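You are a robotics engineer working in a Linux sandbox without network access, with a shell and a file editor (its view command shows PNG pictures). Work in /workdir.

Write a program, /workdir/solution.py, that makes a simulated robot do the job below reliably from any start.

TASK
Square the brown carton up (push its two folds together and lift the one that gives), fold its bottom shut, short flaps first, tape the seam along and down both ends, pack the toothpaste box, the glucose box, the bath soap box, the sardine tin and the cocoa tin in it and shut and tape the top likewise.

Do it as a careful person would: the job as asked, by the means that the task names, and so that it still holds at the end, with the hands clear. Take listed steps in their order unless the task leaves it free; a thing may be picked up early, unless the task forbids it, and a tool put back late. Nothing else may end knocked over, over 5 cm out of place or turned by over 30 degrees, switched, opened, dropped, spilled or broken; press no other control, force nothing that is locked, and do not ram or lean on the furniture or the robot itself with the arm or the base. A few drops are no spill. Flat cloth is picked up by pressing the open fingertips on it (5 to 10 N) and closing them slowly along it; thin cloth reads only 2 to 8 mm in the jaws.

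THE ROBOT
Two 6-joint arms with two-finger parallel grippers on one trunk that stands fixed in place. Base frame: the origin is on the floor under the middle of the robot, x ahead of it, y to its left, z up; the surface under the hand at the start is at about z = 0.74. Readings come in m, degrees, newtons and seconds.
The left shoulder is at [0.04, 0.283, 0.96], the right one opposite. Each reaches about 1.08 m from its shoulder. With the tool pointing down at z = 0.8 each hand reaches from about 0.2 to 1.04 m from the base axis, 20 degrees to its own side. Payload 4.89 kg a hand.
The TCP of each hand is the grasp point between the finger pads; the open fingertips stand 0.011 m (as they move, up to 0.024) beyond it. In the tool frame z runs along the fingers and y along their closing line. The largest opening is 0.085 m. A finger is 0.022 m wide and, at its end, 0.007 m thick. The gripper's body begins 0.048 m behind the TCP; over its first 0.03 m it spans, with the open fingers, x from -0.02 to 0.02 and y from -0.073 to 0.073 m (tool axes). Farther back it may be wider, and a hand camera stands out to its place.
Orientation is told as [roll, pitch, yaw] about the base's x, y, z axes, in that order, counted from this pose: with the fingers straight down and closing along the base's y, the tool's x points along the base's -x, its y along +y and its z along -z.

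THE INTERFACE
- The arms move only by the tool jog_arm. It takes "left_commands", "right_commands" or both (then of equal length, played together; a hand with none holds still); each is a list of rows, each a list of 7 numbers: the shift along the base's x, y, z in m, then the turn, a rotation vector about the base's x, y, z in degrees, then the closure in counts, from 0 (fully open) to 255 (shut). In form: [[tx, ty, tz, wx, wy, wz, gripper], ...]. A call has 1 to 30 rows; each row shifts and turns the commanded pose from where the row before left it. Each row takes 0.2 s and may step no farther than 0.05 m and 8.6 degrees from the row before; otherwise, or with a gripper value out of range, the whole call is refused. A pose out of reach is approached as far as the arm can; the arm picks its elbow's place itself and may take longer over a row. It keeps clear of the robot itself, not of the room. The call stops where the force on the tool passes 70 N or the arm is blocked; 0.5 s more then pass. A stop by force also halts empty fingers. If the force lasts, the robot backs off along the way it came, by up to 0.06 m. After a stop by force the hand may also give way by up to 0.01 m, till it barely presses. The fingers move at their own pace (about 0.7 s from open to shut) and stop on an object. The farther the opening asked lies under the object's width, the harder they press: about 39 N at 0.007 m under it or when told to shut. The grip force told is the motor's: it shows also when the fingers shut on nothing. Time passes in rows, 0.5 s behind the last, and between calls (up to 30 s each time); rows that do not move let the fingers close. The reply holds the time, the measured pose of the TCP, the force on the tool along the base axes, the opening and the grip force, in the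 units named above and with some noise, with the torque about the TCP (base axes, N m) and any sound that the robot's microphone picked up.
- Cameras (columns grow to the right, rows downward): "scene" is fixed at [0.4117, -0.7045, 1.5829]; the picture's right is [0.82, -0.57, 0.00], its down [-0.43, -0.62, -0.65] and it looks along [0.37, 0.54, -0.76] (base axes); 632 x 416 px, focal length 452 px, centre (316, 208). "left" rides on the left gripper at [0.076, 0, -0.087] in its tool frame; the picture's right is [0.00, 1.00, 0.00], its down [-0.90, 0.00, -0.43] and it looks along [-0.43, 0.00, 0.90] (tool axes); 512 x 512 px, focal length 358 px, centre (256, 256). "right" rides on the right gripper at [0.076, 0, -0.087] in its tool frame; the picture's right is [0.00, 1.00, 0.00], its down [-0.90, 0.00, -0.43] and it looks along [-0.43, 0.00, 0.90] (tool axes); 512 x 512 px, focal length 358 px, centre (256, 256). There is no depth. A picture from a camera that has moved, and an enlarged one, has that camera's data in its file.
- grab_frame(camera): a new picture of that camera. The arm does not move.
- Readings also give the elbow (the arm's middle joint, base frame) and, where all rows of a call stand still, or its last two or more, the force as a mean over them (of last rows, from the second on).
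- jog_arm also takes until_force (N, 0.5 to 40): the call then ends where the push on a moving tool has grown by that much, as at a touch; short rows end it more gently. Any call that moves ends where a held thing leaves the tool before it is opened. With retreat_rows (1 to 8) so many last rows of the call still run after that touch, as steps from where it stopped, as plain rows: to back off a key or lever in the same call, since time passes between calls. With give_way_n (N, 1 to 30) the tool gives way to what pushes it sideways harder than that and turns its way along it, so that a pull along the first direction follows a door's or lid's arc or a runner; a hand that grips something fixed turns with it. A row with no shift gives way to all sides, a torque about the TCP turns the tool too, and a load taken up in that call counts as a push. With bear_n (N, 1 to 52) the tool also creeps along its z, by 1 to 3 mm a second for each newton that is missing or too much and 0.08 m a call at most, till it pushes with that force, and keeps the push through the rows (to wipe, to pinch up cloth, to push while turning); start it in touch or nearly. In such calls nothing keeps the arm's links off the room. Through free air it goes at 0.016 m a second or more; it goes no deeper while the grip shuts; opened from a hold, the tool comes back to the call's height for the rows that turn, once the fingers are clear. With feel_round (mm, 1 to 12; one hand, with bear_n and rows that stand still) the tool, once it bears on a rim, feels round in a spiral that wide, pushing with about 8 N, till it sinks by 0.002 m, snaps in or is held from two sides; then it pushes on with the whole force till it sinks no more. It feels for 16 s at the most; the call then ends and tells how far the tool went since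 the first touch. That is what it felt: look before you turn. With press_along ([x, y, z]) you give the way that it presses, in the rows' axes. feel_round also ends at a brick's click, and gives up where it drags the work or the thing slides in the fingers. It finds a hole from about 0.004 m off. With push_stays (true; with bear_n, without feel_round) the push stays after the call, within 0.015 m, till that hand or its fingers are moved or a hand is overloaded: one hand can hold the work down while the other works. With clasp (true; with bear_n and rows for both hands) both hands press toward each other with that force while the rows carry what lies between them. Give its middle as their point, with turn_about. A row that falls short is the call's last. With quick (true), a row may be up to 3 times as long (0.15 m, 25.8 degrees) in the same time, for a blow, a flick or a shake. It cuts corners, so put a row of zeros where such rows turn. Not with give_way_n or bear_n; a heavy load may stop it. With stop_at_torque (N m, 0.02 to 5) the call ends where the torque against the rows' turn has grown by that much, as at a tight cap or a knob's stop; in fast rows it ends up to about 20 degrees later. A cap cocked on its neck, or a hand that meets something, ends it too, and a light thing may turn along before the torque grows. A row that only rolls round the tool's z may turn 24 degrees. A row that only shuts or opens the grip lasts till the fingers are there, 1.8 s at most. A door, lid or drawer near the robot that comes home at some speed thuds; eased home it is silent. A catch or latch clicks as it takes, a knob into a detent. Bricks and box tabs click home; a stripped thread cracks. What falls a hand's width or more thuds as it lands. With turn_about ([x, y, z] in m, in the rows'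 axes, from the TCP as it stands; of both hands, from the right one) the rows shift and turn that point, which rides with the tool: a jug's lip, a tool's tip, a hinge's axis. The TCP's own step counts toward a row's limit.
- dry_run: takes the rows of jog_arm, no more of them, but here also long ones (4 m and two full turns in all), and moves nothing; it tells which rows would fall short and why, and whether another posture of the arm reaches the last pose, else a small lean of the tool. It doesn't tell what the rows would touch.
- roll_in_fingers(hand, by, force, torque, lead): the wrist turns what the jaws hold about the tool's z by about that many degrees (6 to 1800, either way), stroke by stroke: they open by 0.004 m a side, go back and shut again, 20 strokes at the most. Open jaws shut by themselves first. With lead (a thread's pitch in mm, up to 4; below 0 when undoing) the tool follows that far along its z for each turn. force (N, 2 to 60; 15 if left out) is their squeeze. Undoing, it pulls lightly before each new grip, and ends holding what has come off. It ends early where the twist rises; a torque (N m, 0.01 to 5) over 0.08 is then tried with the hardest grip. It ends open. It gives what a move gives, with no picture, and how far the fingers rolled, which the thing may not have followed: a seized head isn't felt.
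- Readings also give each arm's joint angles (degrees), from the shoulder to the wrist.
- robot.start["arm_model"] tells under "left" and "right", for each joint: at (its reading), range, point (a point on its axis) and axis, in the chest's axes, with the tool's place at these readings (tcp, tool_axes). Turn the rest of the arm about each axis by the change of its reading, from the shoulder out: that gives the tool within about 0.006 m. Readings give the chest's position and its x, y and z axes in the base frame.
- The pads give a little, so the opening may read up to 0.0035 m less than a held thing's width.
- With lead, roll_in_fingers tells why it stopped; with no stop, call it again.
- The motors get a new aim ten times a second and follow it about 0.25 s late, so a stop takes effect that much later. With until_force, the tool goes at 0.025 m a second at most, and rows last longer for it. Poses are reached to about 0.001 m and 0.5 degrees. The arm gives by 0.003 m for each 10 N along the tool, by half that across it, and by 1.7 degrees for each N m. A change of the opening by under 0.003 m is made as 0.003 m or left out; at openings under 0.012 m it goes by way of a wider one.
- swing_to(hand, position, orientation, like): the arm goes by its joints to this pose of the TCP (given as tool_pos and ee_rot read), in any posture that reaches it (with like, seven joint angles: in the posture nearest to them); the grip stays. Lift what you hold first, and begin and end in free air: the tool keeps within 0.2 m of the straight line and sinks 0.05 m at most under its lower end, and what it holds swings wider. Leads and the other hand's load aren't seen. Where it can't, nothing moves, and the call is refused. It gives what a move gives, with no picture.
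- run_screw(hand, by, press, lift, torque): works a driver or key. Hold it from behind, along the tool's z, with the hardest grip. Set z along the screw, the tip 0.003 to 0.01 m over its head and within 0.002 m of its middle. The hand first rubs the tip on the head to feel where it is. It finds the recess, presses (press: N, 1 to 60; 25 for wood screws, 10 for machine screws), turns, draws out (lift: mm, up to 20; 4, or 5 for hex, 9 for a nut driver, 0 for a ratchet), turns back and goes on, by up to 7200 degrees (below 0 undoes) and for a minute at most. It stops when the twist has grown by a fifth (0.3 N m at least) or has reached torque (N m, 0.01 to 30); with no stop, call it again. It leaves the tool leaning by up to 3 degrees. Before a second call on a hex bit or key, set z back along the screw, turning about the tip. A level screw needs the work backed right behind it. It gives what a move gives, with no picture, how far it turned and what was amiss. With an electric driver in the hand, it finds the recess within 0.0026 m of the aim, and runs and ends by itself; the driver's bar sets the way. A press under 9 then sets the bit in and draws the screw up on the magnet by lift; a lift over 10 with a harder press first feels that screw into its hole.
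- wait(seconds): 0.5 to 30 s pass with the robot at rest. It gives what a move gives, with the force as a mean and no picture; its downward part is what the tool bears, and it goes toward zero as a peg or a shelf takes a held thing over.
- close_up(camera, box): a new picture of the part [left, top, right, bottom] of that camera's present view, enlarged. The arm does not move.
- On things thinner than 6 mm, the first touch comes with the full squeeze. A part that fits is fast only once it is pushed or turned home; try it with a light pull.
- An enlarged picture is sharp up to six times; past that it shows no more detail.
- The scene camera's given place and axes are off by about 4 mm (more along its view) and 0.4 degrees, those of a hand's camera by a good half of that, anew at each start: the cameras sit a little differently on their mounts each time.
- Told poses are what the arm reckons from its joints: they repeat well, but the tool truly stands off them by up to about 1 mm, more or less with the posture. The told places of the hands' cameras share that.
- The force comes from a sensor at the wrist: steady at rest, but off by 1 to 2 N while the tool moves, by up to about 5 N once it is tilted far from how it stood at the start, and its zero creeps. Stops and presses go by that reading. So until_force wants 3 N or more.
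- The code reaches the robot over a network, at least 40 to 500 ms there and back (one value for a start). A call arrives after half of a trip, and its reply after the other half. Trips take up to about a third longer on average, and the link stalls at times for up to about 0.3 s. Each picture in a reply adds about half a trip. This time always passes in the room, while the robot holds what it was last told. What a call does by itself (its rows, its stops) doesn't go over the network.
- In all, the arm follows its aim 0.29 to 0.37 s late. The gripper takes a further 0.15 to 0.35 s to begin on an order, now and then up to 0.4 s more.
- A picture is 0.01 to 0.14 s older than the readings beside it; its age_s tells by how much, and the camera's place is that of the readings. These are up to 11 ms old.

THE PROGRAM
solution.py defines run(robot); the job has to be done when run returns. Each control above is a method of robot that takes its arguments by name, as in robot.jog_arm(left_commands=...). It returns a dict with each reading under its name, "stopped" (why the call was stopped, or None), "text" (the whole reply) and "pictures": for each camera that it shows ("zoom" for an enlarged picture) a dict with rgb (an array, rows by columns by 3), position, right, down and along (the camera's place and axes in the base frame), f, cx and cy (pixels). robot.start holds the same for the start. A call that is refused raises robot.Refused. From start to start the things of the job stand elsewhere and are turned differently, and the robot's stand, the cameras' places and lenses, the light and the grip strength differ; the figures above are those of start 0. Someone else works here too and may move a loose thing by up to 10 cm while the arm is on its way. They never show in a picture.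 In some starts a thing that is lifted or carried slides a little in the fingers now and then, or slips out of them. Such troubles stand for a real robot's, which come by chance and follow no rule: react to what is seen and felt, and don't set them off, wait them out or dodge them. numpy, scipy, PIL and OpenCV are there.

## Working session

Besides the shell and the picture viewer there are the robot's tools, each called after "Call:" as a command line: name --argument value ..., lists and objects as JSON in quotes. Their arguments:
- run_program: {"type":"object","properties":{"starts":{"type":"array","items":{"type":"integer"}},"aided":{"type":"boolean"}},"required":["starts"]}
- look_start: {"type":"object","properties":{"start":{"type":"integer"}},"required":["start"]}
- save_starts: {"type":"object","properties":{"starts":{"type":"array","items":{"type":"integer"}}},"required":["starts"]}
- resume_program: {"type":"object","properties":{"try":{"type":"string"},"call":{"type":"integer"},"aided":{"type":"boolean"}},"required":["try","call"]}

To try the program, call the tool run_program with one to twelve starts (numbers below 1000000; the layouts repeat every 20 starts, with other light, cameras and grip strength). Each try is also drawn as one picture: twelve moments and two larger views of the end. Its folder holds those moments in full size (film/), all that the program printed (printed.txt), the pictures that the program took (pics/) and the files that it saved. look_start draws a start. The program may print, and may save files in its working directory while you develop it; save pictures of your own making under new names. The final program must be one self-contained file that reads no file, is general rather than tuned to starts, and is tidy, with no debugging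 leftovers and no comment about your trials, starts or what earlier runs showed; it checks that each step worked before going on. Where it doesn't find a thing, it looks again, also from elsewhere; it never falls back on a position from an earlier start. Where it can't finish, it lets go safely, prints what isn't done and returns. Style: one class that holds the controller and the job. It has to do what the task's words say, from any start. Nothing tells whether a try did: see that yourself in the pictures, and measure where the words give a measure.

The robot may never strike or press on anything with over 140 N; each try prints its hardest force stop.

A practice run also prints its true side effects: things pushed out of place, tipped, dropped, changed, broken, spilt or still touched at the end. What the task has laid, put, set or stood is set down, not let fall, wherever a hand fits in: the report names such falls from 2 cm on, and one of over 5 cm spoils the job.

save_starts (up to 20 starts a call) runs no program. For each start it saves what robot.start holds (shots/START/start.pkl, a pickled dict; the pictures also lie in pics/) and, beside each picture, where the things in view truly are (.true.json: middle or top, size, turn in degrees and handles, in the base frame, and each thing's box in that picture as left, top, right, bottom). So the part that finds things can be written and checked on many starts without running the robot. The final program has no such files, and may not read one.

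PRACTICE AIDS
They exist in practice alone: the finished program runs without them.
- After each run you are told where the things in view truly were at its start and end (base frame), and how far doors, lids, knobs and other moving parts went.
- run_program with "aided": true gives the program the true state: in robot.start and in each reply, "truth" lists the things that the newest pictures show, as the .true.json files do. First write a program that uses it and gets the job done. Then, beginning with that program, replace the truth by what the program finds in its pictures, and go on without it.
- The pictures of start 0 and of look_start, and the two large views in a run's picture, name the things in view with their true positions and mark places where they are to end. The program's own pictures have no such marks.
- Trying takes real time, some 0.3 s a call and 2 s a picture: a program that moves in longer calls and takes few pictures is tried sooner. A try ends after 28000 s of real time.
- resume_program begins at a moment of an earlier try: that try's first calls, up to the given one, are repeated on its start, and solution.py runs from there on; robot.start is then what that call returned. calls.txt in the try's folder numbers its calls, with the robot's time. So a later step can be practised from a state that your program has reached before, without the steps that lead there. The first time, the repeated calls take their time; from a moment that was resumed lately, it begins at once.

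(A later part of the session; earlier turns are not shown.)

```bash
cd /workdir; cat src/a_head.py src/b_vision.py src/c_motion.py
```

```text
"""Square up a flat carton, tape its bottom, pack five goods in it and tape its top.

The carton's own axes are u (across the seam, away from the robot) and v (along the seam, to the left).
A place is (x, y, yaw) on the table. A tool pose is (position, rotation, opening).
"""
import contextlib
import re

import cv2
import numpy as np
from scipy import ndimage, optimize
from scipy.spatial import cKDTree
from scipy.spatial.transform import Rotation

X, Y, Z = np.eye(3)
TABLE = 0.74

# Robot
SIDE = {"left": 1, "right": -1}
ARM_BASE = {"left": np.array([0.06, 0.42]), "right": np.array([0.06, -0.42])}
LOWEST_HEADING = -205.0
OPEN, SHUT = 0.085, 0.0
PAD_MIDDLE = 0.014
TRAVEL_HEIGHT = 1.08
STIFFNESS = 3000.0
# Where a hand looks over the table from: x, height and lean
LOOKOUTS = ((0.45, 1.24, 0), (0.68, 1.2, 5), (0.54, 1.14, 0), (0.75, 1.12, 5))
LOOKOUT_Y = {"left": 0.11, "right": -0.45}
CAMERA_IN_TOOL = {"position": np.array([0.076, 0, -0.087]), "right": Y,
                  "down": np.array([-0.902, 0, -0.431]), "along": np.array([-0.431, 0, 0.902])}

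# Carton: half sizes between the middles of the walls, and heights over the table
HALF_U, HALF_V, CARD = 0.087, 0.122, 0.0035
FLAT_U, FLAT_V = 0.136, 0.205
HINGE = {"bottom": 0.187, "top": 0.104}
FLOOR, CEILING = 0.007, 0.098
HEIGHT = {"flat": 0.009, "lying": 0.177, "bottom open": 0.270, "bottom shut": 0.186,
          "lying taped": 0.177, "top open": 0.187, "top shut": 0.103}
WALL_MIDDLE = {"lying": 0.089, "bottom": 0.136, "top": 0.054}
SPRUNG_BACK = 37.0
WORK_YAW = 20.0

# Goods in packing order: size, u of the middle in the carton, and the v to try in turn
GOODS = {
    "toothpaste box": ((0.150, 0.040, 0.034), 0.0, (-0.026, 0.046)),
    "glucose box": ((0.095, 0.050, 0.040), 0.021, (0.046, -0.026)),
    "bath soap box": ((0.085, 0.052, 0.033), 0.021, (-0.024, 0.046, -0.046)),
    "sardine tin": ((0.104, 0.056, 0.027), 0.021, (0.047, -0.024, -0.046)),
    "cocoa tin": ((0.054, 0.054, 0.044), 0.0, (-0.084, -0.089, 0.0)),
}
ROUND = "cocoa tin"
HAND_U = 0.021
# Heights of a good's underside while it is carried
CARRY_HEIGHT, OVER_RIM = 0.062, 0.222

# Tape gun lying on its side: x runs from the handle to the roller, z up from the table
GUN = "tape gun"
GUN_GRIP = np.array([-0.036, -0.0145, 0.028])
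GUN_END = np.array([-0.126, -0.0145, 0.028])
GUN_NOSE = np.array([0.155, -0.048, 0.0])
GUN_ROLLER = np.array([0.1415, -0.048, 0.029])
GUN_HUB = np.array([0.0365, 0.011, 0.053])
GUN_PLATE = np.array([(-0.044, -0.031, 0), (-0.044, 0.025, 0), (0.062, 0.025, 0), (0.144, -0.047, 0), (0.137, -0.055, 0)])
GUN_MIDDLE = np.array([0.0, 0.0, 0.028])
# How the gun can rest, as roll, pitch and height of its middle: on its plate, upturned, and three ways on edge
GUN_POSTURES = ((0, 0, 0.028), (180, -4, 0.027), (-90, 50, 0.088), (-90, -21, 0.051), (90, -7, 0.043))
ROLLER_RADIUS, ROLL_RADIUS, HUB_RADIUS = 0.012, 0.054, 0.037
HANDLE_WIDTH, ROLL_WIDTH = 0.022, 0.054
TAPE_DOWN = 0.057
# The gun is carried nose down by this angle, so that its weight twists it less in the fingers
HANGING = 36.0


def turn(axis, degrees):
    return Rotation.from_rotvec(np.asarray(axis, float) * degrees, degrees=True).as_matrix()


def down(heading):
    """Tool rotation with the fingers straight down; at heading 0 the camera is on the robot's side."""
    return turn(Z, heading) @ np.diag([-1.0, 1.0, -1.0])


GUN_TO_TOOL = turn(Y, -25) @ down(180)


def wrap(degrees, period=360.0):
    return (degrees + period / 2) % period - period / 2


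def lean_and_heading(rotation):
    """Splits a tool rotation into a level rotation vector and a heading that the wrist can turn to."""
    axis = np.cross(-Z, rotation[:, 2])
    sine = np.linalg.norm(axis)
    lean = axis / max(sine, 1e-9) * np.degrees(np.arctan2(sine, -rotation[2, 2]))
    upright = turn(lean, -1.0) @ rotation
    heading = np.degrees(np.arctan2(-upright[1, 0], -upright[0, 0]))
    return np.array([lean[0], lean[1], (heading - LOWEST_HEADING) % 360 + LOWEST_HEADING])


def tip_length(opening):
    """How far the fingertips stand beyond the TCP."""
    return 0.011 + 0.0498 * (np.sqrt(1 - ((opening / 2 - 0.0045) / 0.0572) ** 2) - 0.747)


def touching(rotation, opening, point, normal, finger=0, gap=0.002):
    """The pose with one fingertip (1 or -1) or both (0) just off a surface at that point."""
    edges = (finger * opening / 2, finger * (opening / 2 + 0.007)) if finger else (-opening / 2, opening / 2)
    corners = np.array([[x, y, tip_length(opening)] for x in (-0.011, 0.011) for y in edges]) @ rotation.T
    middle = corners.mean(0)
    return point - middle + normal * (gap - ((corners - middle) @ normal).min()), rotation, opening


def shifted(pose, shift, opening=None):
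    return pose[0] + shift, pose[1], pose[2] if opening is None else opening


def backed(pose, distance, opening=None):
    return shifted(pose, -distance * pose[1][:, 2], opening)


def on_table(place, points):
    """Base coordinates of points given in the axes of a thing at that place."""
    return np.asarray(points, float) @ turn(Z, place[2]).T + [place[0], place[1], TABLE]


def rectangle(half_u, half_v, spacing=0.008):
    u = np.linspace(-half_u, half_u, int(2 * half_u / spacing) + 2)
    v = np.linspace(-half_v, half_v, int(2 * half_v / spacing) + 2)
    return np.array([(a, b, 0.0) for a in u for b in v if abs(a) == half_u or abs(b) == half_v])


def circle(centre, radius, count=24):
    angles = np.linspace(0, 2 * np.pi, count, endpoint=False)
    return np.asarray(centre, float) + radius * np.column_stack([np.cos(angles), np.sin(angles), 0 * angles])


def size_of(name, posture):
    """A good's length, width and height; in posture 1 it lies on its side."""
    length, width, height = GOODS[name][0]
    return (length, height, width) if posture else (length, width, height)


def resting(points, posture):
    """Where points of the tape gun are when it rests in that posture."""
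    roll, pitch, height = GUN_POSTURES[posture]
    return (points - GUN_MIDDLE) @ (turn(Y, pitch) @ turn(X, roll)).T + height * Z


def footprint(name, posture):
    """Points round a good or the tape gun, in its own axes."""
    if name == GUN:
        return resting(np.vstack([circle(GUN_HUB, ROLL_RADIUS), circle(GUN_ROLLER, ROLLER_RADIUS, 8),
                                  rectangle(0.07, 0.011) + [-0.085, -0.0145, 0], rectangle(0.03, 0.02) + [0.1, -0.03, 0]]), posture)
    length, width, _ = size_of(name, posture)
    return circle((0, 0, 0), width / 2) if name == ROUND and not posture else rectangle(length / 2, width / 2)


def room(points, place, half_u, half_v, middle_u=0.0):
    """Least distance from the points to a rectangle at that place; below 0 if one lies in it."""
    if not len(points):
        return 1.0
    cosine, sine = np.cos(np.radians(place[2])), np.sin(np.radians(place[2]))
    x, y = points[:, 0] - place[0], points[:, 1] - place[1]
    u, v = np.abs(cosine * x + sine * y - middle_u) - half_u, np.abs(cosine * y - sine * x) - half_v
    return (np.hypot(np.maximum(u, 0), np.maximum(v, 0)) + np.minimum(np.maximum(u, v), 0)).min()


def reach(hand, point):
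    return np.linalg.norm(np.asarray(point)[:2] - ARM_BASE[hand])


def apart(first, second, period=180.0):
    """How far two places differ, with a turn counted at 0.1 m from the middle."""
    return np.hypot(*(first[:2] - second[:2])) + 0.1 * abs(np.radians(wrap(first[2] - second[2], period)))


# Colours as (log R/G, log B/G), in the light that gives the table its listed colour
HUES = {
    "table": [(-0.33, -0.12), (-0.25, -0.11)],
    "white": [(-0.03, 0.0), (0.04, -0.1), (-0.13, 0.05)],
    "card": [(0.19, -0.27), (0.24, -0.36)],
    "tape": [(0.34, -0.6)],
    "orange": [(0.5, -0.9), (0.55, -1.3)],
    "pink": [(0.22, 0.13), (0.45, 0.2), (0.9, 0.45)],
    "red": [(0.8, -0.07)],
    "blue": [(-0.3, 0.16), (-0.7, 0.27), (-1.3, 0.33)],
    "gold": [(0.02, -0.27), (0.1, -0.5)],
    "green": [(-0.3, -0.5)],
}
COLOURS = [*HUES, "dark"]
# What each thing shows: first the colour that gives it away, then its other colours
LOOKS = {
    "sardine tin": ("gold", "blue", "white"),
    "glucose box": ("orange", "white", "tape"),
    "cocoa tin": ("white",),
    "bath soap box": ("pink", "red"),
    "toothpaste box": ("blue", "white"),
    GUN: ("red",),
    "carton": ("card", "tape"),
}
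# Matches from which a thing is taken for certain, and under which it counts as not seen
CERTAIN, UNSEEN = 0.85, 0.55


def colour_map(rgb):
    """The index in COLOURS of every pixel, after balancing the picture on the table."""
    logs = np.log(cv2.GaussianBlur(rgb.astype(np.float32), (0, 0), 0.7) + 4)
    hue = np.stack([logs[..., 0] - logs[..., 1], logs[..., 2] - logs[..., 1]], -1)
    light = logs.mean(-1)
    table = (hue[..., 0] < -0.17) & (np.abs(hue[..., 1] + 0.12) < 0.14) & (light > 3.8)
    level = 4.6
    if table.mean() > 0.02:
        hue += HUES["table"][0] - np.median(hue[table], axis=0)
        level = np.median(light[table])
    index, samples = zip(*[(i, sample) for i, name in enumerate(HUES) for sample in HUES[name]])
    colours = np.array(index, np.uint8)[cKDTree(samples).query(hue)[1]]
    neutral = np.isin(colours, [COLOURS.index(name) for name in ("white", "gold")])
    colours[(light < level - 1.1) | (neutral & (light < level - 0.45))] = COLOURS.index("dark")
    return colours


def read_view(picture, opening):
    """A hand camera's picture with its colours; the hand's own fingers count as dark."""
    view = dict(picture, colours=colour_map(picture["rgb"]))
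    for side in (1, -1):
        finger = [(x, side * (opening / 2 + y), z) for x in (-0.0125, 0.0125)
                  for y, z in ((-0.001, -0.03), (-0.001, tip_length(opening) + 0.001), (0.009, tip_length(opening) + 0.001),
                               (0.016, 0.005), (0.035, -0.035))]
        outline = pixels(dict(view, **CAMERA_IN_TOOL), finger).astype(np.int32)
        cv2.fillConvexPoly(view["colours"], cv2.convexHull(outline), COLOURS.index("dark"))
    return view


def showing(view, *names):
    return np.isin(view["colours"], [COLOURS.index(name) for name in names])


def pixels(view, points):
    """Where points fall in a picture, as (column, row) indices."""
    local = (np.asarray(points) - view["position"]) @ np.column_stack([view["right"], view["down"], view["along"]])
    return view["f"] * local[..., :2] / np.maximum(local[..., 2:], 0.01) + [view["cx"] - 0.5, view["cy"] - 0.5]


def sample(image, spots, outside=None):
    """Values of an image at (column, row) spots; beyond its border those of the border, or the given value."""
    mode = {"mode": "nearest"} if outside is None else {"cval": outside}
    return ndimage.map_coordinates(image, [spots[..., 1], spots[..., 0]], order=1, output=float, **mode)


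def table_grid(height, spacing=0.005):
    x, y = np.meshgrid(np.arange(0.2, 1.25, spacing), np.arange(-1.0, 0.7, spacing), indexing="ij")
    return np.stack([x, y, np.full(x.shape, TABLE + height)], -1)


def block(half_u, half_v, bottom, top):
    return np.array([(u, v, z) for u in (-half_u, half_u) for v in (-half_v, half_v) for z in (bottom, top)])


def appearance(name, posture):
    """A thing's colours, and the convex parts that show them as corner points in its own axes."""
    colours = LOOKS[name]
    if name == GUN:
        handle = block(0.066, 0.0105, 0.016, 0.043) + [-0.0865, -0.0145, 0]
        head = np.vstack([circle(GUN_HUB, ROLL_RADIUS), circle([*GUN_ROLLER[:2], GUN_HUB[2]], ROLLER_RADIUS, 8)])
        more, parts = (((), [circle(GUN_HUB, HUB_RADIUS), handle]),
                       (("white", "gold"), [np.minimum(handle, [-0.045, 1, 1]), GUN_PLATE]),
                       (("orange", "tape", "card"), [handle, np.vstack([head, head - 0.048 * Z])]))[min(posture, 2)]
        return colours + more, [resting(part, posture) for part in parts]
    length, width, height = GOODS[name][0]
    points = block(length / 2, width / 2, 0, height)
    if name.endswith("tin"):
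        radius = width / 2 if name == ROUND else 0.016
        corners = block(length / 2 - radius, width / 2 - radius, 0 if posture else height, height)
        points = np.vstack([circle(corner, radius) for corner in np.unique(corners, axis=0)])
        colours = ("green", *colours) if posture else colours
    return colours, [points[:, [0, 2, 1]] + [0, -height / 2, width / 2] if posture else points]


def carton_shape(stage):
    """The carton's corner points in its own axes; the flaps are a little narrower than their walls."""
    height = HEIGHT[stage]
    if stage == "flat":
        return np.vstack([block(FLAT_U, FLAT_V - 0.006, 0, height), block(0.05, FLAT_V - 0.002, 0, height)])
    if stage.startswith("lying"):
        points = np.vstack([block(FLAT_U - 0.001, HALF_V - 0.006, 0, height), block(FLAT_U - 0.004, HALF_V, 0.006, height - 0.006)])
        return np.minimum(points, [0.05, 1, 1]) if stage == "lying taped" else points
    return np.vstack([block(HALF_U, HALF_V - 0.006, 0.002, height), block(HALF_U - 0.006, HALF_V, 0.002, height - 0.003)])


def silhouette(view, part):
    corners = pixels(view, part)
    return corners[cv2.convexHull(corners.astype(np.float32), returnPoints=False)[:, 0]]


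def own_pixels(view, colours):
    """1 where a picture shows these colours or small print within them, nan where it is dark, else 0."""
    own = showing(view, *colours)
    own |= ndimage.binary_closing(own, np.ones((3, 3)))
    patches = ndimage.label(~own)[0]
    own |= (np.bincount(patches.ravel()) < 600)[patches]
    return np.where(own, 1.0, np.where(showing(view, "dark"), np.nan, 0.0))


def row_sums(own):
    """Running sums along the rows of a score that is 1 on own pixels, 0 on dark ones and -1 on the rest."""
    score = cv2.GaussianBlur(np.nan_to_num(2 * own - 1), (0, 0), 2.0)
    return np.cumsum(score, axis=1) - score / 2


def cover(view, sums, part):
    """The summed score within the silhouette of a convex part."""
    hull = silhouette(view, part)
    top, bottom = np.clip([hull[:, 1].min(), hull[:, 1].max()], 0, len(sums) - 1)
    if bottom - top < 1 or hull[:, 0].max() < 0 or hull[:, 0].min() > sums.shape[1]:
        return 0.0
    rows = top + (np.arange(160) + 0.5) * (bottom - top) / 160
    hull = np.roll(hull, -hull[:, 1].argmin(), 0)
    lowest = hull[:, 1].argmax()
    chains = hull[:lowest + 1], np.vstack([hull[:1], hull[:lowest - 1:-1]])
    right, left = (np.column_stack([np.interp(rows, chain[:, 1], chain[:, 0]), rows]) for chain in chains)
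    return (sample(sums, right) - sample(sums, left)).mean() * (bottom - top)


def match(views, owns, parts):
    """Up to 1: how much of the visible silhouette has own pixels just inside it and none just outside."""
    contrast, length = [], []
    for view, own in zip(views, owns):
        for part in parts:
            hull = silhouette(view, part)
            edges = np.roll(hull, -1, 0) - hull
            spots = hull + edges * np.linspace(0.05, 0.95, 10)[:, None, None]
            sizes = np.maximum(np.linalg.norm(edges, axis=1, keepdims=True), 1e-6)
            distance = np.linalg.norm(part.mean(0) - view["position"])
            band = max(4.0, (0.0035 + 0.016 * np.ptp(part, axis=0).max()) * view["f"] / distance)
            outward = band * edges[:, ::-1] * [1, -1] / sizes
            contrast.append((sample(own, spots - outward, np.nan) - np.nan_to_num(sample(own, spots + outward, np.nan))).ravel())
            length.append(np.tile(sizes[:, 0] * distance, 10))
    contrast, length = np.concatenate(contrast), np.concatenate(length)
    seen = np.isfinite(contrast)
    return contrast[seen] @ length[seen] / max(length[seen].sum(), 0.5 * length.sum() / len(views))


def fit(views, colours, parts_at, starts, scale):
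    """The values that best lay the parts over these colours, and how well they match.

    Each start is a list of guesses, of which the best is refined.
    """
    owns = [own_pixels(view, colours) for view in views]
    sums = [row_sums(own) for own in owns]

    def loss(values):
        return -sum(cover(view, running, part) for part in parts_at(values) for view, running in zip(views, sums))

    found = [(np.zeros(len(scale)), 0.0)]
    for guesses in starts:
        values = min(guesses, key=loss)
        for size in (1.0, 0.3):
            simplex = values + size * np.vstack([np.zeros(len(scale)), np.diag(scale)])
            values = optimize.minimize(loss, values, method="Nelder-Mead",
                                       options={"initial_simplex": simplex, "xatol": 0.1, "fatol": 0.3}).x
        found.append((values, match(views, owns, parts_at(values))))
        if found[-1][1] > CERTAIN:
            break
    return max(found, key=lambda result: result[1])


def locate(views, colours, parts, size, where, hint=None):
    """Finds a thing where a patch of its first colour, about that wide, shows; gives its place and match."""
    grid = table_grid(parts[0][:, 2].max())
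    density = 0.0
    for view in views:
        shown = sample(showing(view, colours[0]), pixels(view, grid), 0) * where(grid)
        density = np.maximum(density, ndimage.gaussian_filter(shown, size / 0.015) - ndimage.gaussian_filter(shown, size / 0.006))
    peaks = (density == ndimage.maximum_filter(density, int(size / 0.005))) & (density > 0.05)
    starts = [[np.array([*(seed - turn(Z, yaw) @ parts[0].mean(0))[:2], yaw]) for yaw in range(-180, 180, 6)]
              for seed in grid[peaks][np.argsort(-density[peaks])][:6]]
    return fit(views, colours, lambda place: [on_table(place, part) for part in parts],
               starts if hint is None else [[hint]] + starts, (0.01, 0.01, 8))


def tape_contrast(view, carton, points):
    """How much yellower the carton is at these points of the seam's plane than to both sides of them."""
    logs = np.log(cv2.GaussianBlur(view["rgb"].astype(np.float32), (0, 0), 1.5) + 4)
    on, off = ([sample(logs[..., 0] - logs[..., 2], pixels(view, on_table(carton, points + side * u * X))) for side in (1, -1)]
               for u in (0.011, 0.045))
    return np.mean(on, axis=0) - np.mean(off, axis=0)


class CartonPacker:
    """The controller and the job. A step that cannot go on raises RuntimeError."""

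    def __init__(self, robot):
        self.robot = robot
        self.reading = dict(robot.start)
        self.aim = {hand: (*self.measured(hand), OPEN) for hand in SIDE}
        self.sounds = ""
        self.near_edge = self.left_edge = None
        self.fixed = np.zeros((0, 2))
        self.places = {}
        self.posture = dict.fromkeys([GUN, *GOODS], 0)
        self.stage, self.carton, self.work_place = "flat", None, None
        self.hinge, self.creased = None, set()
        self.taken = {}
        self.gun_home = self.hub_at_grasp = None
        self.sag = 0.0

    # ---------------------------------------------------------------- arms

    def measured(self, hand):
        rotation = Rotation.from_euler("xyz", self.reading[hand + "_ee_rot"], degrees=True).as_matrix()
        return np.array(self.reading[hand + "_tool_pos"]), rotation @ down(0)

    def force(self, hand):
        return np.array(self.reading[hand + "_wrist_force"])

    def width(self, hand):
        return self.reading[hand + "_grip_width"]

    def rows(self, ways, step, sweep):
        """Rows for jog_arm that take the hands through their poses together, and the pose that each leads to."""
        rows, leads_to = {hand: [] for hand in ways}, []
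        last = {hand: self.aim[hand] for hand in ways}
        for index, goals in enumerate(zip(*ways.values())):
            legs = {hand: (last[hand][0], lean_and_heading(last[hand][1]), goal[0], lean_and_heading(goal[1]))
                    for hand, goal in zip(ways, goals)}
            count = max(max(np.linalg.norm(end - start) / step,
                            (np.hypot(*(turned - turning)[:2]) + abs(turned[2] - turning[2])) / sweep)
                        for start, turning, end, turned in legs.values())
            count = max(1, int(np.ceil(count - 1e-6)))
            leads_to += [index] * count
            for hand, goal in zip(ways, goals):
                start, turning, end, turned = legs[hand]
                closure = int(np.interp(goal[2], [0, 0.02, 0.038, OPEN], [255, 200, 140, 0]))
                rotation = last[hand][1]
                for angles in np.linspace(turning, turned, count + 1)[1:]:
                    following = turn([angles[0], angles[1], 0], 1.0) @ down(angles[2])
                    twist = Rotation.from_matrix(following @ rotation.T).as_rotvec(degrees=True)
                    rows[hand].append([*map(float, (end - start) / count), *map(float, twist), closure])
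                    rotation = following
                last[hand] = goal
        return rows, leads_to

    def move(self, ways, step=0.045, sweep=8.4, guard=None):
        """Takes each hand through its list of poses. With a guard (N), tells whether it ended at a touch."""
        rows, leads_to = self.rows(ways, step, sweep)
        options = {"until_force": guard} if guard else {}
        gripping = [hand for hand in SIDE if self.aim[hand][2] == SHUT and self.width(hand) > 0.0015]
        for first in range(0, len(leads_to), 30):
            reply = self.robot.jog_arm(**{hand + "_commands": rows[hand][first:first + 30] for hand in rows}, **options)
            self.reading.update(reply)
            self.sounds += " ".join(re.findall(r"heard:.*", reply["text"]))
            stop = reply["stopped"] or ""
            if not stop and "out of reach" not in reply["text"]:
                continue
            row = re.search(r"row (\d+)", stop)
            index = leads_to[min(first + int(row[1]), len(leads_to)) - 1] if row else -1
            for hand in SIDE if stop else ways:
                self.aim[hand] = (*self.measured(hand), ways[hand][index][2] if hand in ways else self.aim[hand][2])
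            if guard and "as much as was asked" in stop:
                return True
            if "left the tool" in stop and not any(hand + " hand" in stop for hand in gripping):
                return self.move({hand: way[index:] for hand, way in ways.items()}, step, sweep, guard)
            short = max(map(float, re.findall(r"short by ([\d.]+) m", reply["text"])), default=1.0)
            if not stop and short < 0.01 and first + 30 >= len(leads_to):
                return False
            raise RuntimeError(stop or "a pose is out of reach")
        self.aim.update({hand: ways[hand][-1] for hand in ways})
        return False

    def fly(self, ways, **pace):
        """A move that ends in free air, where the aims are set right by the readings."""
        self.move(ways, **pace)
        for hand in ways:
            self.aim[hand] = (*self.measured(hand), self.aim[hand][2])

    def travel(self, goals, height=TRAVEL_HEIGHT):
        """Up to that height, across and down to a pose in free air; straight there if the hand is all but there."""
        ways = {}
        for hand, goal in goals.items():
            start = self.aim[hand]
            near = np.linalg.norm(goal[0] - start[0]) + 0.1 * np.linalg.norm(goal[1] - start[1]) < 0.04
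            ways[hand] = [goal if near else shifted(pose, Z * max(0.0, height - pose[0][2])) for pose in (start, goal)] + [goal]
        self.fly(ways)

    def set_opening(self, hand, opening):
        self.taken.pop(hand, None)
        self.move({hand: [shifted(self.aim[hand], 0, opening)]})

    def press(self, directions, force, farthest, rest=None):
        """Steps the hands along their directions till each pushes with that force; gives the ways gone."""
        rest = rest or {hand: self.force(hand) for hand in directions}
        gone = dict.fromkeys(directions, 0.0)
        while max(gone.values()) < farthest:
            missing = {hand: force - (rest[hand] - self.force(hand)) @ way for hand, way in directions.items()}
            if max(missing.values()) < 0.15 * force:
                return gone
            steps = {hand: float(np.clip(missing[hand] / STIFFNESS, 0.0, 0.004)) for hand in directions}
            self.move({hand: [shifted(self.aim[hand], steps[hand] * way)] for hand, way in directions.items()})
            gone = {hand: gone[hand] + steps[hand] for hand in gone}
        raise RuntimeError("nothing is where a hand should press")

    def park(self, *hands):
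        self.travel({hand: (np.array([0.45, 0.35 if hand == "left" else -0.62, TRAVEL_HEIGHT]), down(0), OPEN)
                     for hand in hands})

    def picture(self, camera):
        return read_view(self.robot.grab_frame(camera=camera)["pictures"][camera], self.width(camera))
```

```bash
cd /workdir; cat src/d_look.py src/e_carton.py
```

```text
    # ---------------------------------------------------------------- looking

    def on_the_table(self, grid):
        return (grid[..., 0] > self.near_edge) & (grid[..., 1] < self.left_edge) & (grid[..., 0] < self.near_edge + 0.7)

    def in_the_carton(self, grid):
        local = np.abs((grid - self.at(0, 0, 0)) @ self.axes())
        return (local[..., 0] < HALF_U) & (local[..., 1] < HALF_V)

    def look_over(self, hands, x, height, lean):
        self.travel({hand: (np.array([x, LOOKOUT_Y[hand], height]), turn(Y, lean) @ down(0), OPEN) for hand in hands})
        return [self.picture(hand) for hand in hands]

    def sighting(self, name, views, where, base=0.0):
        """The match, the place and the posture of a thing whose underside is that high."""
        found = []
        for posture in range(len(GUN_POSTURES) if name == GUN else 2):
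            colours, parts = appearance(name, posture)
            place, quality = locate(views, colours, [part + base * Z for part in parts], 0.05, where, self.places.get(name))
            found.append((quality * bool(where(on_table(place, [0, 0, 0]))), place, posture))
            if found[-1][0] > 0.94:
                break
        return max(found, key=lambda result: result[0] - 0.06 * bool(result[2]))

    def note(self, name, sighting):
        if sighting[0] < UNSEEN:
            raise RuntimeError(f"the {name} is not seen")
        _, self.places[name], self.posture[name] = sighting

    def find_thing(self, name, hand):
        self.note(name, self.sighting(name, [self.picture(hand)], self.on_the_table))

    def seek(self, name, hand):
        """Looks for a lost thing from one lookout after another, and for a good in the open carton too."""
        sightings = []
        for lookout in LOOKOUTS:
            sightings.append(self.sighting(name, self.look_over([hand], *lookout), self.on_the_table))
            if sightings[-1][0] > CERTAIN:
                break
        best = max(sightings, key=lambda result: result[0])
        if best[0] < CERTAIN and name in GOODS:
            self.travel({hand: (self.at(0.02, 0.03, 0.28), down(self.carton[2]), OPEN)}, height=1.02)
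            views = [self.picture(hand)]
            if max(self.sighting(name, views, self.in_the_carton, FLOOR + base)[0] for base in (0, 0.035)) > max(best[0], 0.5):
                del self.places[name]
                return
        self.note(name, best)

    def survey(self, lookouts):
        """Finds the table's edges, the flat carton, the tape gun, the goods and whatever else stands there."""
        views = [view for lookout in lookouts for view in self.look_over(SIDE, *lookout)]
        grid = table_grid(0.0)
        free = np.max([sample(showing(view, "table"), pixels(view, grid), 0) for view in views], axis=0) > 0.5
        free = ndimage.binary_opening(free, iterations=2)
        if (free.sum(0) > 30).sum() < 60:
            raise RuntimeError("the table is not seen")
        self.near_edge = grid[np.argmax(free.sum(1) > 60), 0, 0]
        self.left_edge = grid[0, np.flatnonzero(free.sum(0) > 30)[-1], 1]
        if self.see_carton(views, ["flat"]) < UNSEEN:
            raise RuntimeError("the carton is not seen")
        known = [on_table(self.carton, block(FLAT_U, FLAT_V, 0.002, 0.011))]
        for name in (GUN, *GOODS):
            self.note(name, self.sighting(name, views, self.on_the_table))
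            rim = footprint(name, self.posture[name]) * [1, 1, 0]
            known.append(on_table(self.places[name], np.vstack([rim, rim + Z * (0.058 if name == GUN else self.size(name)[2])])))
        for view in views:
            bare = showing(view, "table").astype(np.uint8)
            for points in known:
                cv2.fillConvexPoly(bare, cv2.convexHull(pixels(view, points).astype(np.int32)), 1)
            free |= sample(bare, pixels(view, grid), 0) > 0.5
        right_edge = grid[0, np.argmax(free.sum(0) > 30), 1]
        taken = ndimage.binary_opening(~free & self.on_the_table(grid) & (grid[..., 1] > right_edge), iterations=2)
        self.fixed = grid[taken & ~ndimage.binary_erosion(taken, iterations=2)][:, :2]

    def see_carton(self, views, stages):
        """Notes at which of these stages, the likeliest first, the carton is seen, and where; gives the match."""
        found = [(*locate(views, LOOKS["carton"], [carton_shape(stage)], 0.2, self.on_the_table, self.carton), stage)
                 for stage in stages]
        place, quality, stage = max(found, key=lambda result: result[1] + 0.05 * (result[2] == stages[0]))
        if quality > 0.35:
            self.stage, self.carton = stage, np.array([place[0], place[1], wrap(place[2], 180)])
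        return quality

    def viewpoint(self, hand, out, height):
        return self.at(0, SIDE[hand] * out, height), self.side_rotation(hand, 20), OPEN

    def find_carton(self, *stages):
        """Looks at the carton from both its ends, and again from higher up if in doubt; gives the pictures."""
        height = max(HEIGHT[stage] for stage in stages)
        near = (0.17, 0.2) if stages == ("flat",) else (0.22, height + 0.11)
        for out, over, enough in ((*near, 0.75), (0.22, height + 0.2, 0.35)):
            self.travel({hand: self.viewpoint(hand, out, over) for hand in SIDE}, height=TABLE + max(0.18, height + 0.08))
            views = [self.picture(hand) for hand in SIDE]
            if self.see_carton(views, stages) > enough:
                return views
        raise RuntimeError(f"the carton is not seen {stages[0]}")

    def watch_carton(self, stage, out, height):
        """Makes sure with the right hand's camera alone that the carton is at that stage, and finds it."""
        self.travel({"right": self.viewpoint("right", out, height)}, height=0)
        if self.see_carton([self.picture("right")], [stage]) < 0.7:
            raise RuntimeError(f"the carton is not seen with its {stage}")

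    def taped(self, views):
        """Whether the pictures from both ends show tape all along the seam and down each end wall."""
        seam = np.array([(0, v, self.hinge) for v in np.linspace(-0.11, 0.11, 12)])
        along = np.max([tape_contrast(view, self.carton, seam) for view in views], axis=0)
        walls = [tape_contrast(view, self.carton, np.array([(0, side * HALF_V, self.hinge - z) for z in (0.012, 0.025, 0.038)]))
                 for view, side in zip(views, SIDE.values())]
        return min(along.min(), np.min(walls)) > 0.12

    def hub_offset(self):
        """How far the hub of the tape roll is from where it belongs in the right hand."""
        origin, gun = self.held_gun()
        disc = origin + circle(GUN_HUB, HUB_RADIUS, 48) @ gun.T
        offset, quality = fit([self.picture("right")], ("red", "pink"), lambda shift: [disc + gun @ shift],
                              [[np.zeros(3)]], (0.004, 0.004, 0.004))
        return offset if quality > 0.3 else np.ones(3)

    # ---------------------------------------------------------------- squaring and turning the carton

    def axes(self):
        return turn(Z, self.carton[2])

    def at(self, u, v, height):
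        return on_table(self.carton, [u, v, height])

    def side_rotation(self, hand, lean, pitch=0.0):
        """The tool at an end of the carton, closing along u and leaning outward, its camera outside."""
        side = SIDE[hand]
        return self.axes() @ turn(Y, pitch) @ turn(X, -side * lean) @ down(-90 * side)

    def slide_flat(self, goal):
        """Draws the flat carton to a place with a fingertip of each hand on it."""
        def tips(place, height):
            return {hand: touching(turn(Z, place[2] - 25 * side) @ turn(Y, -22) @ down(0), SHUT,
                                   on_table(place, [0, 0.13 * side, height]), Z, gap=0) for hand, side in SIDE.items()}

        start = self.carton.copy()
        self.travel(tips(start, 0.05), height=0.9)
        self.move({hand: [pose] for hand, pose in tips(start, 0.017).items()}, step=0.02)
        gone = self.press({hand: -Z for hand in SIDE}, 6.0, 0.02)
        count = int(apart(start, goal) / 0.015) + 2
        path = [tips(place, 0.017) for place in np.linspace(start, goal, count)[1:]]
        self.move({hand: [shifted(poses[hand], -gone[hand] * Z) for poses in path] for hand in SIDE})
        self.fly({hand: [pose] for hand, pose in tips(goal, 0.06).items()})
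        self.carton = np.array(goal, float)

    def square_up(self):
        """Pushes the two folds together, lifts the right one and carries it over, so that the walls stay up."""
        opening, radius = 0.038, 0.17
        u, v = self.axes().T[:2]
        upright = {hand: self.side_rotation(hand, 0) for hand in SIDE}
        beside = {hand: (self.at(0, side * (FLAT_V + 0.019), 0.0245), upright[hand], opening) for hand, side in SIDE.items()}
        self.travel({hand: shifted(pose, 0.05 * Z) for hand, pose in beside.items()}, height=0.9)
        if self.move({hand: [pose] for hand, pose in beside.items()}, guard=6):
            raise RuntimeError("a hand met something beside the folds")
        if not self.move({"right": [shifted(beside["right"], 0.04 * v)]}, step=0.005, guard=6):
            raise RuntimeError("the folds are not between the hands")
        touch = self.aim["right"]
        rest = self.force("right")
        corner = np.array([-0.011, 0, 0.023])
        left_fold = self.aim["left"][0] + upright["left"] @ corner
        right_fold = touch[0] + upright["right"] @ corner

        def left_pose(angle):
            lean = np.interp(angle, [50, 110], [0, 35])
            rotation = self.side_rotation("left", lean)
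            point = left_fold - np.interp(angle, [20, 90], [0, 0.085]) * v + 0.022 * np.sin(np.radians(lean)) * Z
            return point - rotation @ corner, rotation, opening

        def right_pose(angle):
            rotation = self.side_rotation("right", -np.interp(angle, [65, 110], [0, 45]))
            along = np.interp(angle, [10, 14, 18, 26], [0.012, 0.0085, 0.005, 0]) - np.interp(angle, [20, 90], [0, 0.085])
            point = (right_fold + (along + radius * (1 - np.cos(np.radians(angle)))) * v
                     + radius * np.sin(np.radians(angle)) * Z)
            return point - rotation @ (corner - (0.007 + min(0.010, 0.0003 * angle)) * Z), rotation, opening

        def swing(*angles):
            self.move({"left": [left_pose(a) for a in angles], "right": [right_pose(a) for a in angles]})

        self.move({"right": [shifted(touch, 0.006 * v), shifted(touch, 0.006 * v + 0.015 * Z)]})
        for squeeze in (0.024, 0.031):
            self.move({"right": [shifted(touch, squeeze * v + 0.015 * Z)] * 2}, step=0.004)
            swing(10, 14, 18, 22, 26, 30)
            if (rest - self.force("right")) @ v < 16:
                break
            swing(26, 22, 18, 14, 10)
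        else:
            raise RuntimeError("the folds do not give")
        self.stage = "lying"
        swing(35, 40, 50, 60, 70, 80, 90, 100, 110)
        off = self.aim["left"]
        self.fly({"left": [shifted(off, 0.03 * (v + Z)), shifted(off, 0.12 * v + 0.12 * Z)]})
        self.move({"right": [right_pose(a) for a in (115, 120)]})
        rest = self.force("right")
        for angle in range(123, 150, 2):
            self.move({"right": [right_pose(angle)]})
            if np.linalg.norm(self.force("right") - rest) > 5:
                break
        self.reading.update(self.robot.wait(seconds=3))
        self.move({"right": [right_pose(a) for a in range(angle - 5, 75, -8)]})
        self.fly({"right": [shifted(self.aim["right"], -0.05 * v + 0.03 * Z)]})

    def tip_over(self, stage):
        """Clasps the carton by its end walls, tips it a quarter turn away from the robot and sets it down."""
        def clasp(place, height, pitch, half_gap):
            self.carton = np.array(place, float)
            poses = {}
            for hand, side in SIDE.items():
                rotation = self.side_rotation(hand, 30, pitch)
                poses[hand] = self.at(0, side * half_gap, height) - rotation @ [-0.011, 0, 0.011], rotation, OPEN
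            return poses

        def follow(*states, **pace):
            path = [clasp(*state) for state in states]
            self.move({hand: [poses[hand] for poses in path] for hand in SIDE}, **pace)

        start, goal = self.carton.copy(), self.work_place
        low, landing = (WALL_MIDDLE[name.split()[0]] for name in (self.stage, stage))
        high = 0.115 if stage == "top open" else 0.17
        near = clasp(start, low, -45, 0.15)
        self.fly({hand: [shifted(pose, 0.05 * Z + 0.02 * SIDE[hand] * self.axes()[:, 1]), pose] for hand, pose in near.items()})
        rest = {hand: self.force(hand) for hand in SIDE}
        follow((start, low, -45, 0.132), step=0.02)
        for half_gap in np.arange(0.121, 0.110, -0.002):
            follow((start, low, -45, half_gap), step=0.006)
            squeeze = sum(side * (self.force(hand) - rest[hand]) @ self.axes()[:, 1] for hand, side in SIDE.items()) / 2
            if squeeze > 11:
                break
        else:
            follow((start, low, -45, 0.15))
            raise RuntimeError("the carton is not between the hands")
        count = int(apart(start, goal) / 0.025) + 2
        follow((start, high, -45, half_gap), *[(place, high, -45, half_gap) for place in np.linspace(start, goal, count)[1:]],
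               *[(goal, high, pitch, half_gap) for pitch in np.linspace(-39, 45, 15)],
               (goal, landing + 0.008, 45, half_gap), step=0.025)
        follow((goal, landing - 0.008, 45, half_gap), step=0.003, guard=4)
        self.move({hand: [shifted(self.aim[hand], 0.012 * side * self.axes()[:, 1])] for hand, side in SIDE.items()}, step=0.006)
        follow((goal, landing + 0.02, 45, 0.15), (goal, landing + 0.07, 25, 0.18))

    # ---------------------------------------------------------------- folding the flaps

    def on_flap(self, outward, angle, radius, along):
        """A point on the flap whose wall faces outward (carton axes), and the normal there."""
        outward = np.asarray(outward, float)
        short = abs(outward[1]) > 0
        sine, cosine = np.sin(np.radians(angle)), np.cos(np.radians(angle))
        point = (outward * (HALF_V if short else HALF_U) + (self.hinge - 0.004 * short) * Z
                 + radius * (cosine * Z - sine * outward) + along * (X if short else Y))
        return on_table(self.carton, point), self.axes() @ (cosine * outward + sine * Z)

    def short_flap_pose(self, hand, angle, gap=0.002):
        return touching(self.side_rotation(hand, 42), 0.05, *self.on_flap(SIDE[hand] * Y, angle, 0.044, 0), gap=gap)

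    def holder_pose(self, angle):
        """The right hand spread along the seam: one finger on the right flap, the other over the left flap."""
        return touching(self.axes() @ turn(Y, 12) @ down(0), OPEN, *self.on_flap(-Y, angle, 0.076, -0.036), finger=-1)

    def pinch_pose(self, hand, angle, opening):
        """The left hand at the left end of the far flap, or the right hand at the right end of the near one."""
        side = SIDE[hand]
        return self.on_flap(side * X, angle, 0.068, side * 0.113)[0], self.side_rotation(hand, 58, -side * angle), opening

    def straddle_pose(self, angle, gap=0.002):
        """The left hand at the left end of the seam, with a fingertip for each long flap."""
        point, normal = self.on_flap(X, angle, 0.066, 0.1)
        if angle < 70:
            return touching(self.side_rotation("left", 42), 0.044, point, normal, finger=1, gap=gap)
        across = HALF_U - 0.066 * np.sin(np.radians(angle))
        return touching(self.side_rotation("left", 42), 2 * across - 0.007, point - across * self.axes()[:, 0], Z, gap=gap)

    def pinch_flap(self, hand):
        self.set_opening(hand, SHUT)
        if hand not in self.creased and not 0.0015 < self.width(hand) < 0.008:
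            raise RuntimeError("a long flap is not in the fingers")
        self.creased.add(hand)

    def fold_three_flaps(self):
        """Folds both short flaps, then the far long flap over them; the left hand keeps hold of that one."""
        v = self.axes()[:, 1]
        self.fly({hand: [self.short_flap_pose(hand, 0, 0.03)] for hand in SIDE})
        self.move({hand: [self.short_flap_pose(hand, a) for a in (0, 10, 20, 32, 45, 58, 71, 84, 97)] for hand in SIDE})
        self.move({"right": [self.short_flap_pose("right", 75), self.short_flap_pose("right", 50),
                             shifted(self.short_flap_pose("right", 50), 0.08 * Z - 0.02 * v),
                             shifted(self.holder_pose(50), 0.07 * Z), self.holder_pose(45)]})
        self.move({"right": [self.holder_pose(a) for a in (56, 68, 79, 90)]})

        ready = self.pinch_pose("left", 0, 0.04)
        self.move({"left": [shifted(self.aim["left"], 0.06 * v + 0.04 * Z), backed(ready, 0.06), ready]})
        self.pinch_flap("left")
        self.move({"left": [self.pinch_pose("left", a, SHUT) for a in range(0, 57, 7)]})
        self.move({"right": [shifted(self.holder_pose(90), 0.03 * Z)]}, step=0.015)
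        self.move({"left": [self.pinch_pose("left", a, SHUT) for a in (61, 55, 48, 42, 36)]})
        self.move({"right": [shifted(self.holder_pose(90), 0.125 * Z)]})

    def fold_flaps(self):
        """Folds all four flaps, or those that have sprung back, and leaves the left hand holding them down."""
        first_time = not self.creased
        if first_time:
            self.fold_three_flaps()
        angle = SPRUNG_BACK if "right" in self.creased else 0.0
        ready = self.pinch_pose("right", angle, 0.04)
        self.move({"right": [shifted(backed(ready, 0.08), 0.02 * Z), ready]})
        self.pinch_flap("right")
        self.move({"right": [self.pinch_pose("right", a, SHUT) for a in np.linspace(angle, 68, 11)]})

        loose, ready = self.pinch_pose("left", 34, 0.03), self.straddle_pose(22, 0.008)
        if first_time:
            self.move({"left": [loose]})
        self.move({"left": [backed(loose, 0.06), shifted(ready, 0.07 * self.axes()[:, 1]), ready]})
        self.move({"left": [self.straddle_pose(a) for a in (30, 40, 50, 60, 68)]})
        loose = self.pinch_pose("right", 64, 0.02)
        self.move({"right": [loose]})
        self.fly({"right": [backed(loose, 0.04), (self.at(-0.03, -0.19, self.hinge + 0.11), self.side_rotation("right", 30), OPEN)]})
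        self.move({"left": [self.straddle_pose(a) for a in (76, 83, 90)]})
        self.move({"left": [self.straddle_pose(90, -0.007)]}, step=0.004)
```

```bash
cd /workdir; cat src/f_tape.py
```

```text
    # ---------------------------------------------------------------- taping

    def gun_pose(self, rotation, gun_point, point, opening=SHUT):
        """The right hand's pose that puts a point of the tape gun, so turned, at that point."""
        tool = rotation @ turn(Y, -self.sag) @ GUN_TO_TOOL
        return backed((point + rotation @ (GUN_GRIP - gun_point), tool, opening), PAD_MIDDLE)

    def held_gun(self):
        """The origin and rotation of the tape gun in the right hand."""
        position, tool = self.measured("right")
        rotation = tool @ GUN_TO_TOOL.T @ turn(Y, self.sag)
        return position + PAD_MIDDLE * tool[:, 2] - rotation @ GUN_GRIP, rotation

    def lying_gun_pose(self, place, lift=0.0, opening=SHUT, pitch=0.0):
        """The gun over a place, its nose lifted so high and its handle raised by the pitch."""
        return self.gun_pose(turn(Z, place[2]) @ turn(Y, pitch), GUN_NOSE, on_table(place, GUN_NOSE + lift * Z), opening)

    def roller_pose(self, along, height, handle):
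        """The roller on the seam's plane, so high over the hinges; the handle points that many degrees up from +v."""
        rotation = self.axes() @ turn(Y, -90) @ turn(Z, 270 - handle)
        return self.gun_pose(rotation, GUN_ROLLER, self.at(0, along, self.hinge + height))

    def approach_gun(self):
        """Brings the right hand over the tape gun and finds it from there; a fallen gun is first laid on its plate."""
        self.sag = 0.0
        for _ in range(8):
            if GUN not in self.places:
                self.seek(GUN, "right")
            place, posture = self.places[GUN], self.posture[GUN]
            self.travel({"right": self.lying_gun_pose(place, 0.12 if posture < 2 else 0.24, 0.06)}, height=1.02)
            try:
                self.find_thing(GUN, "right")
            except RuntimeError:
                del self.places[GUN]
                continue
            if apart(place, self.places[GUN], 360) < 0.03:
                if not self.posture[GUN]:
                    return
                self.succeeds(self.turn_gun_over if self.posture[GUN] == 1 else self.tip_gun, hands=["right"])
        raise RuntimeError("the tape gun does not lie still on its plate")

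    def grip_gun(self, pose, width):
        if self.move({"right": [pose]}, guard=8):
            raise RuntimeError("the fingers met something at the tape gun")
        self.set_opening("right", SHUT)
        if abs(self.width("right") - width) > 0.005:
            raise RuntimeError("the tape gun is not properly in the fingers")

    def tip_gun(self):
        """Takes the gun that stands on edge by its roll, carries it to its home and tips it onto its plate."""
        def pose(place, lift, opening=SHUT, tilt=0.0):
            rotation = turn(X, -side * tilt)
            point = on_table(place, edge + rotation @ (grip - edge) + lift * Z)
            return point, turn(Z, place[2]) @ rotation @ down(180), opening

        start, posture = self.places.pop(GUN), self.posture[GUN]
        side = np.sign(GUN_POSTURES[posture][0])
        grip, edge = resting(GUN_HUB, posture) * [1, 0, 1] + [0.015, 0, 0.045], side * GUN_MIDDLE[2] * Y
        goal = self.gun_home * [1, 1, 0] + [0, -0.06 * side, 15]
        self.fly({"right": [pose(start, 0.15, OPEN)]})
        self.grip_gun(pose(start, 0, OPEN), ROLL_WIDTH)
        self.move({"right": [pose(start, 0.02), pose(goal, 0.02)] + [pose(goal, 0.003, tilt=tilt) for tilt in range(0, 46, 5)]}, step=0.025)
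        self.set_opening("right", OPEN)
        self.fly({"right": [backed(self.aim["right"], 0.07)]}, step=0.015)

    def turn_gun_over(self):
        """Hangs the upturned gun by the end of its handle, and lays it down over its nose the other way, at its home."""
        def pose(point, heading, lean, opening=SHUT):
            return backed((point, turn(Z, heading) @ turn(Y, -lean) @ down(0), opening), PAD_MIDDLE)

        def over_nose(elevation):
            return length * (np.sin(elevation) * Z - np.cos(elevation) * turn(Z, home[2]) @ X) + GUN_END[2] * np.cos(elevation) * Z

        length, place, home = GUN_NOSE[0] - GUN_END[0], self.places.pop(GUN), self.gun_home
        end, heading = on_table(place, resting(GUN_END, 1) + 0.005 * Z), lean_and_heading(down(place[2] + 180))[2]
        self.travel({"right": pose(end + 0.07 * Z, heading, -20, 0.05)}, height=0.95)
        self.grip_gun(pose(end, heading, -20, 0.05), HANDLE_WIDTH)
        carried = np.linspace([*end[:2], TABLE + length + 0.03, heading], [*home[:2], TABLE + length + 0.03, home[2]], 13)
        self.move({"right": [pose(state[:3], state[3], 30) for state in carried] + [pose(carried[-1, :3], home[2], 92)]}, step=0.025)
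        if not self.move({"right": [pose(on_table(home, [0, 0, 0.16]), home[2], 92)]}, guard=4):
            raise RuntimeError("the tape gun's nose does not meet the table")
        point = backed(self.measured("right") + (SHUT,), -PAD_MIDDLE)[0]
        elevations = np.linspace(np.radians(80), 0, 81)
        start = min(elevations, key=lambda elevation: abs(TABLE + over_nose(elevation)[2] - point[2]))
        self.move({"right": [pose(point + over_nose(elevation) - over_nose(start), home[2], lean)
                             for elevation, lean in np.linspace([start, 92], [0.01, 25], 25)[1:]]})
        self.set_opening("right", 0.05)
        self.places[GUN], self.posture[GUN] = home, 0
        self.fly({"right": [shifted(self.aim["right"], 0.1 * Z)]})

    def take_gun(self):
        self.approach_gun()
        place = self.places[GUN]
        self.fly({"right": [self.lying_gun_pose(place, 0.04, 0.06)]})
        self.grip_gun(self.lying_gun_pose(place, 0, 0.06), HANDLE_WIDTH)
        self.hub_at_grasp = self.hub_offset()
        if np.linalg.norm(self.hub_at_grasp) > 0.012:
            raise RuntimeError("the tape gun is not seen where it belongs in the fingers")
        self.taken["right"] = GUN
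        del self.places[GUN]
        self.gun_home = place if self.gun_home is None else self.gun_home
        pitches = np.linspace(0, 1, 9)[1:] ** 1.5 * HANGING
        self.move({"right": [self.lying_gun_pose(place, pitch / HANGING * 0.015, pitch=pitch) for pitch in pitches]})
        self.check_gun()

    def check_gun(self):
        """Allows for the angle by which the gun has turned between the pads; it may not have slid far."""
        slid, swing = self.hub_offset() - self.hub_at_grasp, np.cross(Y, GUN_HUB - GUN_GRIP)
        angle = slid @ swing / (swing @ swing)
        self.sag += np.degrees(np.clip(angle, -0.4, 0.4))
        if abs(self.sag) > 9 or np.linalg.norm(slid - angle * swing) > 0.005:
            raise RuntimeError("the tape gun has slid in the fingers")

    def gun_turning_place(self):
        return self.at(-0.055, -0.40, 0.24)

    def ready_gun(self):
        """Takes the tape gun and brings it upright, with its roller off the right end wall."""
        self.take_gun()
        start, ready = self.aim["right"], self.roller_pose(-HALF_V - 0.04, -TAPE_DOWN, 142)
        above = self.gun_turning_place()
        self.move({"right": [shifted(start, 0.02 * Z), shifted(start, 0.06 * Z), (above, start[1], SHUT),
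                             (above, ready[1], SHUT), ready]})
        self.check_gun()

    def return_gun(self):
        """Lays the tape gun down where it was taken."""
        start, above, home = self.aim["right"], self.gun_turning_place(), self.gun_home
        hanging = self.lying_gun_pose(home, 0.075, pitch=HANGING)
        origin, gun = self.held_gun()
        way = [shifted(start, 0.06 * Z), (above, hanging[1], SHUT), hanging]
        if gun[2, 2] < 0.6:
            below = TABLE + self.hinge + 0.05 - (origin + gun @ GUN_ROLLER)[2]
            way[:1] = [shifted(start, Z * max(0.0, below)), self.roller_pose(-HALF_V - 0.04, 0.05, 100),
                       (above, self.roller_pose(0, 0, 142)[1], SHUT)]
        elif np.linalg.norm((origin + gun @ GUN_NOSE - on_table(home, GUN_NOSE))[:2]) < 0.05:
            way = []
        self.move({"right": way + [self.lying_gun_pose(home, 0.02, pitch=pitch) for pitch in np.linspace(HANGING, 0, 6)]})
        self.places[GUN] = home
        self.move({"right": [self.lying_gun_pose(home, -0.008)]}, guard=6)
        self.set_opening("right", 0.06)
        self.fly({"right": [self.lying_gun_pose(home, 0.12, 0.06)]})

    def see_gun_home(self):
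        """Makes sure that the tape gun, if it has been taken, lies where it was found."""
        for _ in range(5):
            if self.gun_home is None:
                return
            self.approach_gun()
            if apart(self.places[GUN], self.gun_home, 360) < 0.03:
                self.gun_home = None
            elif self.succeeds(self.take_gun, hands=["right"]):
                self.succeeds(self.return_gun, hands=["right"])
        raise RuntimeError("the tape gun is not back in its place")

    def roll(self, path, inward, force, rest, depth):
        """Rolls through (along, height, handle) steps and holds the push; gives the depth that this takes."""
        for state in path:
            self.move({"right": [shifted(self.roller_pose(*state), depth * inward)]}, step=0.012)
            push = (rest - self.force("right")) @ inward
            depth += float(np.clip((force - push) / STIFFNESS, -0.002, 0.002))
        return depth

    def corner_hold(self):
        """The left hand leaves the seam and pins the carton down by its far left corner."""
        u, v = self.axes().T[:2]
        rotation = self.axes() @ turn(Y, 27) @ turn(X, -20) @ down(-135)
        hold = touching(rotation, SHUT, self.at(0.066, 0.07, self.hinge + CARD / 2), Z, gap=0.003)
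        off = shifted(self.aim["left"], 0.03 * (v + Z), 0.05)
        self.fly({"left": [shifted(off, -0.02 * (v + Z), self.aim["left"][2]), off, shifted(off, 0.03 * (u + v)),
                           shifted(off, 0.05 * (u + v), SHUT), shifted(hold, 0.04 * Z + 0.05 * v + 0.02 * u), hold]})
        self.press({"left": -Z}, 20.0, 0.025)

    def tape_seam(self):
        """Runs the gun up the right end, along the seam and down the left end, and cuts the tape."""
        u, v = self.axes().T[:2]
        top = CARD / 2 + ROLLER_RADIUS
        wall = HALF_V + top

        def round_edge(side, gap, handles):
            """Poses that carry the roller round the top edge of an end wall, from that wall up to the top."""
            return [self.roller_pose(side * (wall - ROLLER_RADIUS + (ROLLER_RADIUS + gap) * np.cos(angle)),
                                     CARD / 2 + ROLLER_RADIUS * np.sin(angle), handle)
                    for angle, handle in zip(np.linspace(0, np.pi / 2, len(handles)), handles)]

        self.press({"left": -Z}, 16.0, 0.02, {"left": np.zeros(3)})
        self.move({"right": [self.roller_pose(-wall - 0.008, -TAPE_DOWN, 142)]}, step=0.015)
        rest = self.force("right")
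        depth = self.press({"right": v}, 7.5, 0.03)["right"] - 0.008
        depth = self.roll([(-wall, height, 142) for height in np.linspace(-TAPE_DOWN, -0.004, 5)[1:]], v, 7.0, rest, depth)
        self.carton = self.carton + [*(depth - 0.003) * v[:2], 0]
        self.move({"right": round_edge(-1, 0.0, np.linspace(142, 65, 7))}, step=0.02, sweep=6)

        rest = self.force("right")
        self.move({"right": [self.roller_pose(-HALF_V + 0.009, top, 65)]})
        depth = self.press({"right": -Z}, 9.0, 0.02, {"right": rest})["right"]
        depth = self.roll([(along, top, 65) for along in np.linspace(-HALF_V, -0.015, 5)[1:]], -Z, 9.0, rest, depth)
        self.corner_hold()
        self.roll([(along, top, 65) for along in np.linspace(-0.015, HALF_V, 6)[1:]], -Z, 9.0, rest, depth)

        self.move({"right": round_edge(1, 0.003, np.linspace(20, 65, 5))[::-1]}, step=0.02, sweep=6)
        rest = self.force("right")
        depth, lowest = -0.002, -TAPE_DOWN - 0.003
        for state in np.linspace((wall, -0.017, 20), (wall, lowest, 32), 5):
            self.move({"right": [shifted(self.roller_pose(*state), -depth * v)]}, step=0.012)
            depth += self.press({"right": -v}, 6.0, 0.025, {"right": rest})["right"]

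        along, self.sounds = wall - depth + 0.003, ""
        for handles in ((32, 41, 50), (54,), (58,), (62,)):
            if "snap" not in self.sounds:
                self.move({"right": [self.roller_pose(along, lowest, handle) for handle in handles]}, sweep=5)
        self.move({"right": [self.roller_pose(along + 0.05, lowest, 62)]}, step=0.008)
        if "snap" not in self.sounds:
            self.move({"right": [self.roller_pose(along + 0.09, lowest + 0.02, 75)]}, step=0.008)
        self.fly({"left": [shifted(self.aim["left"], 0.05 * Z + 0.03 * u), shifted(self.aim["left"], 0.14 * Z + 0.08 * u + 0.3 * v)]})
```

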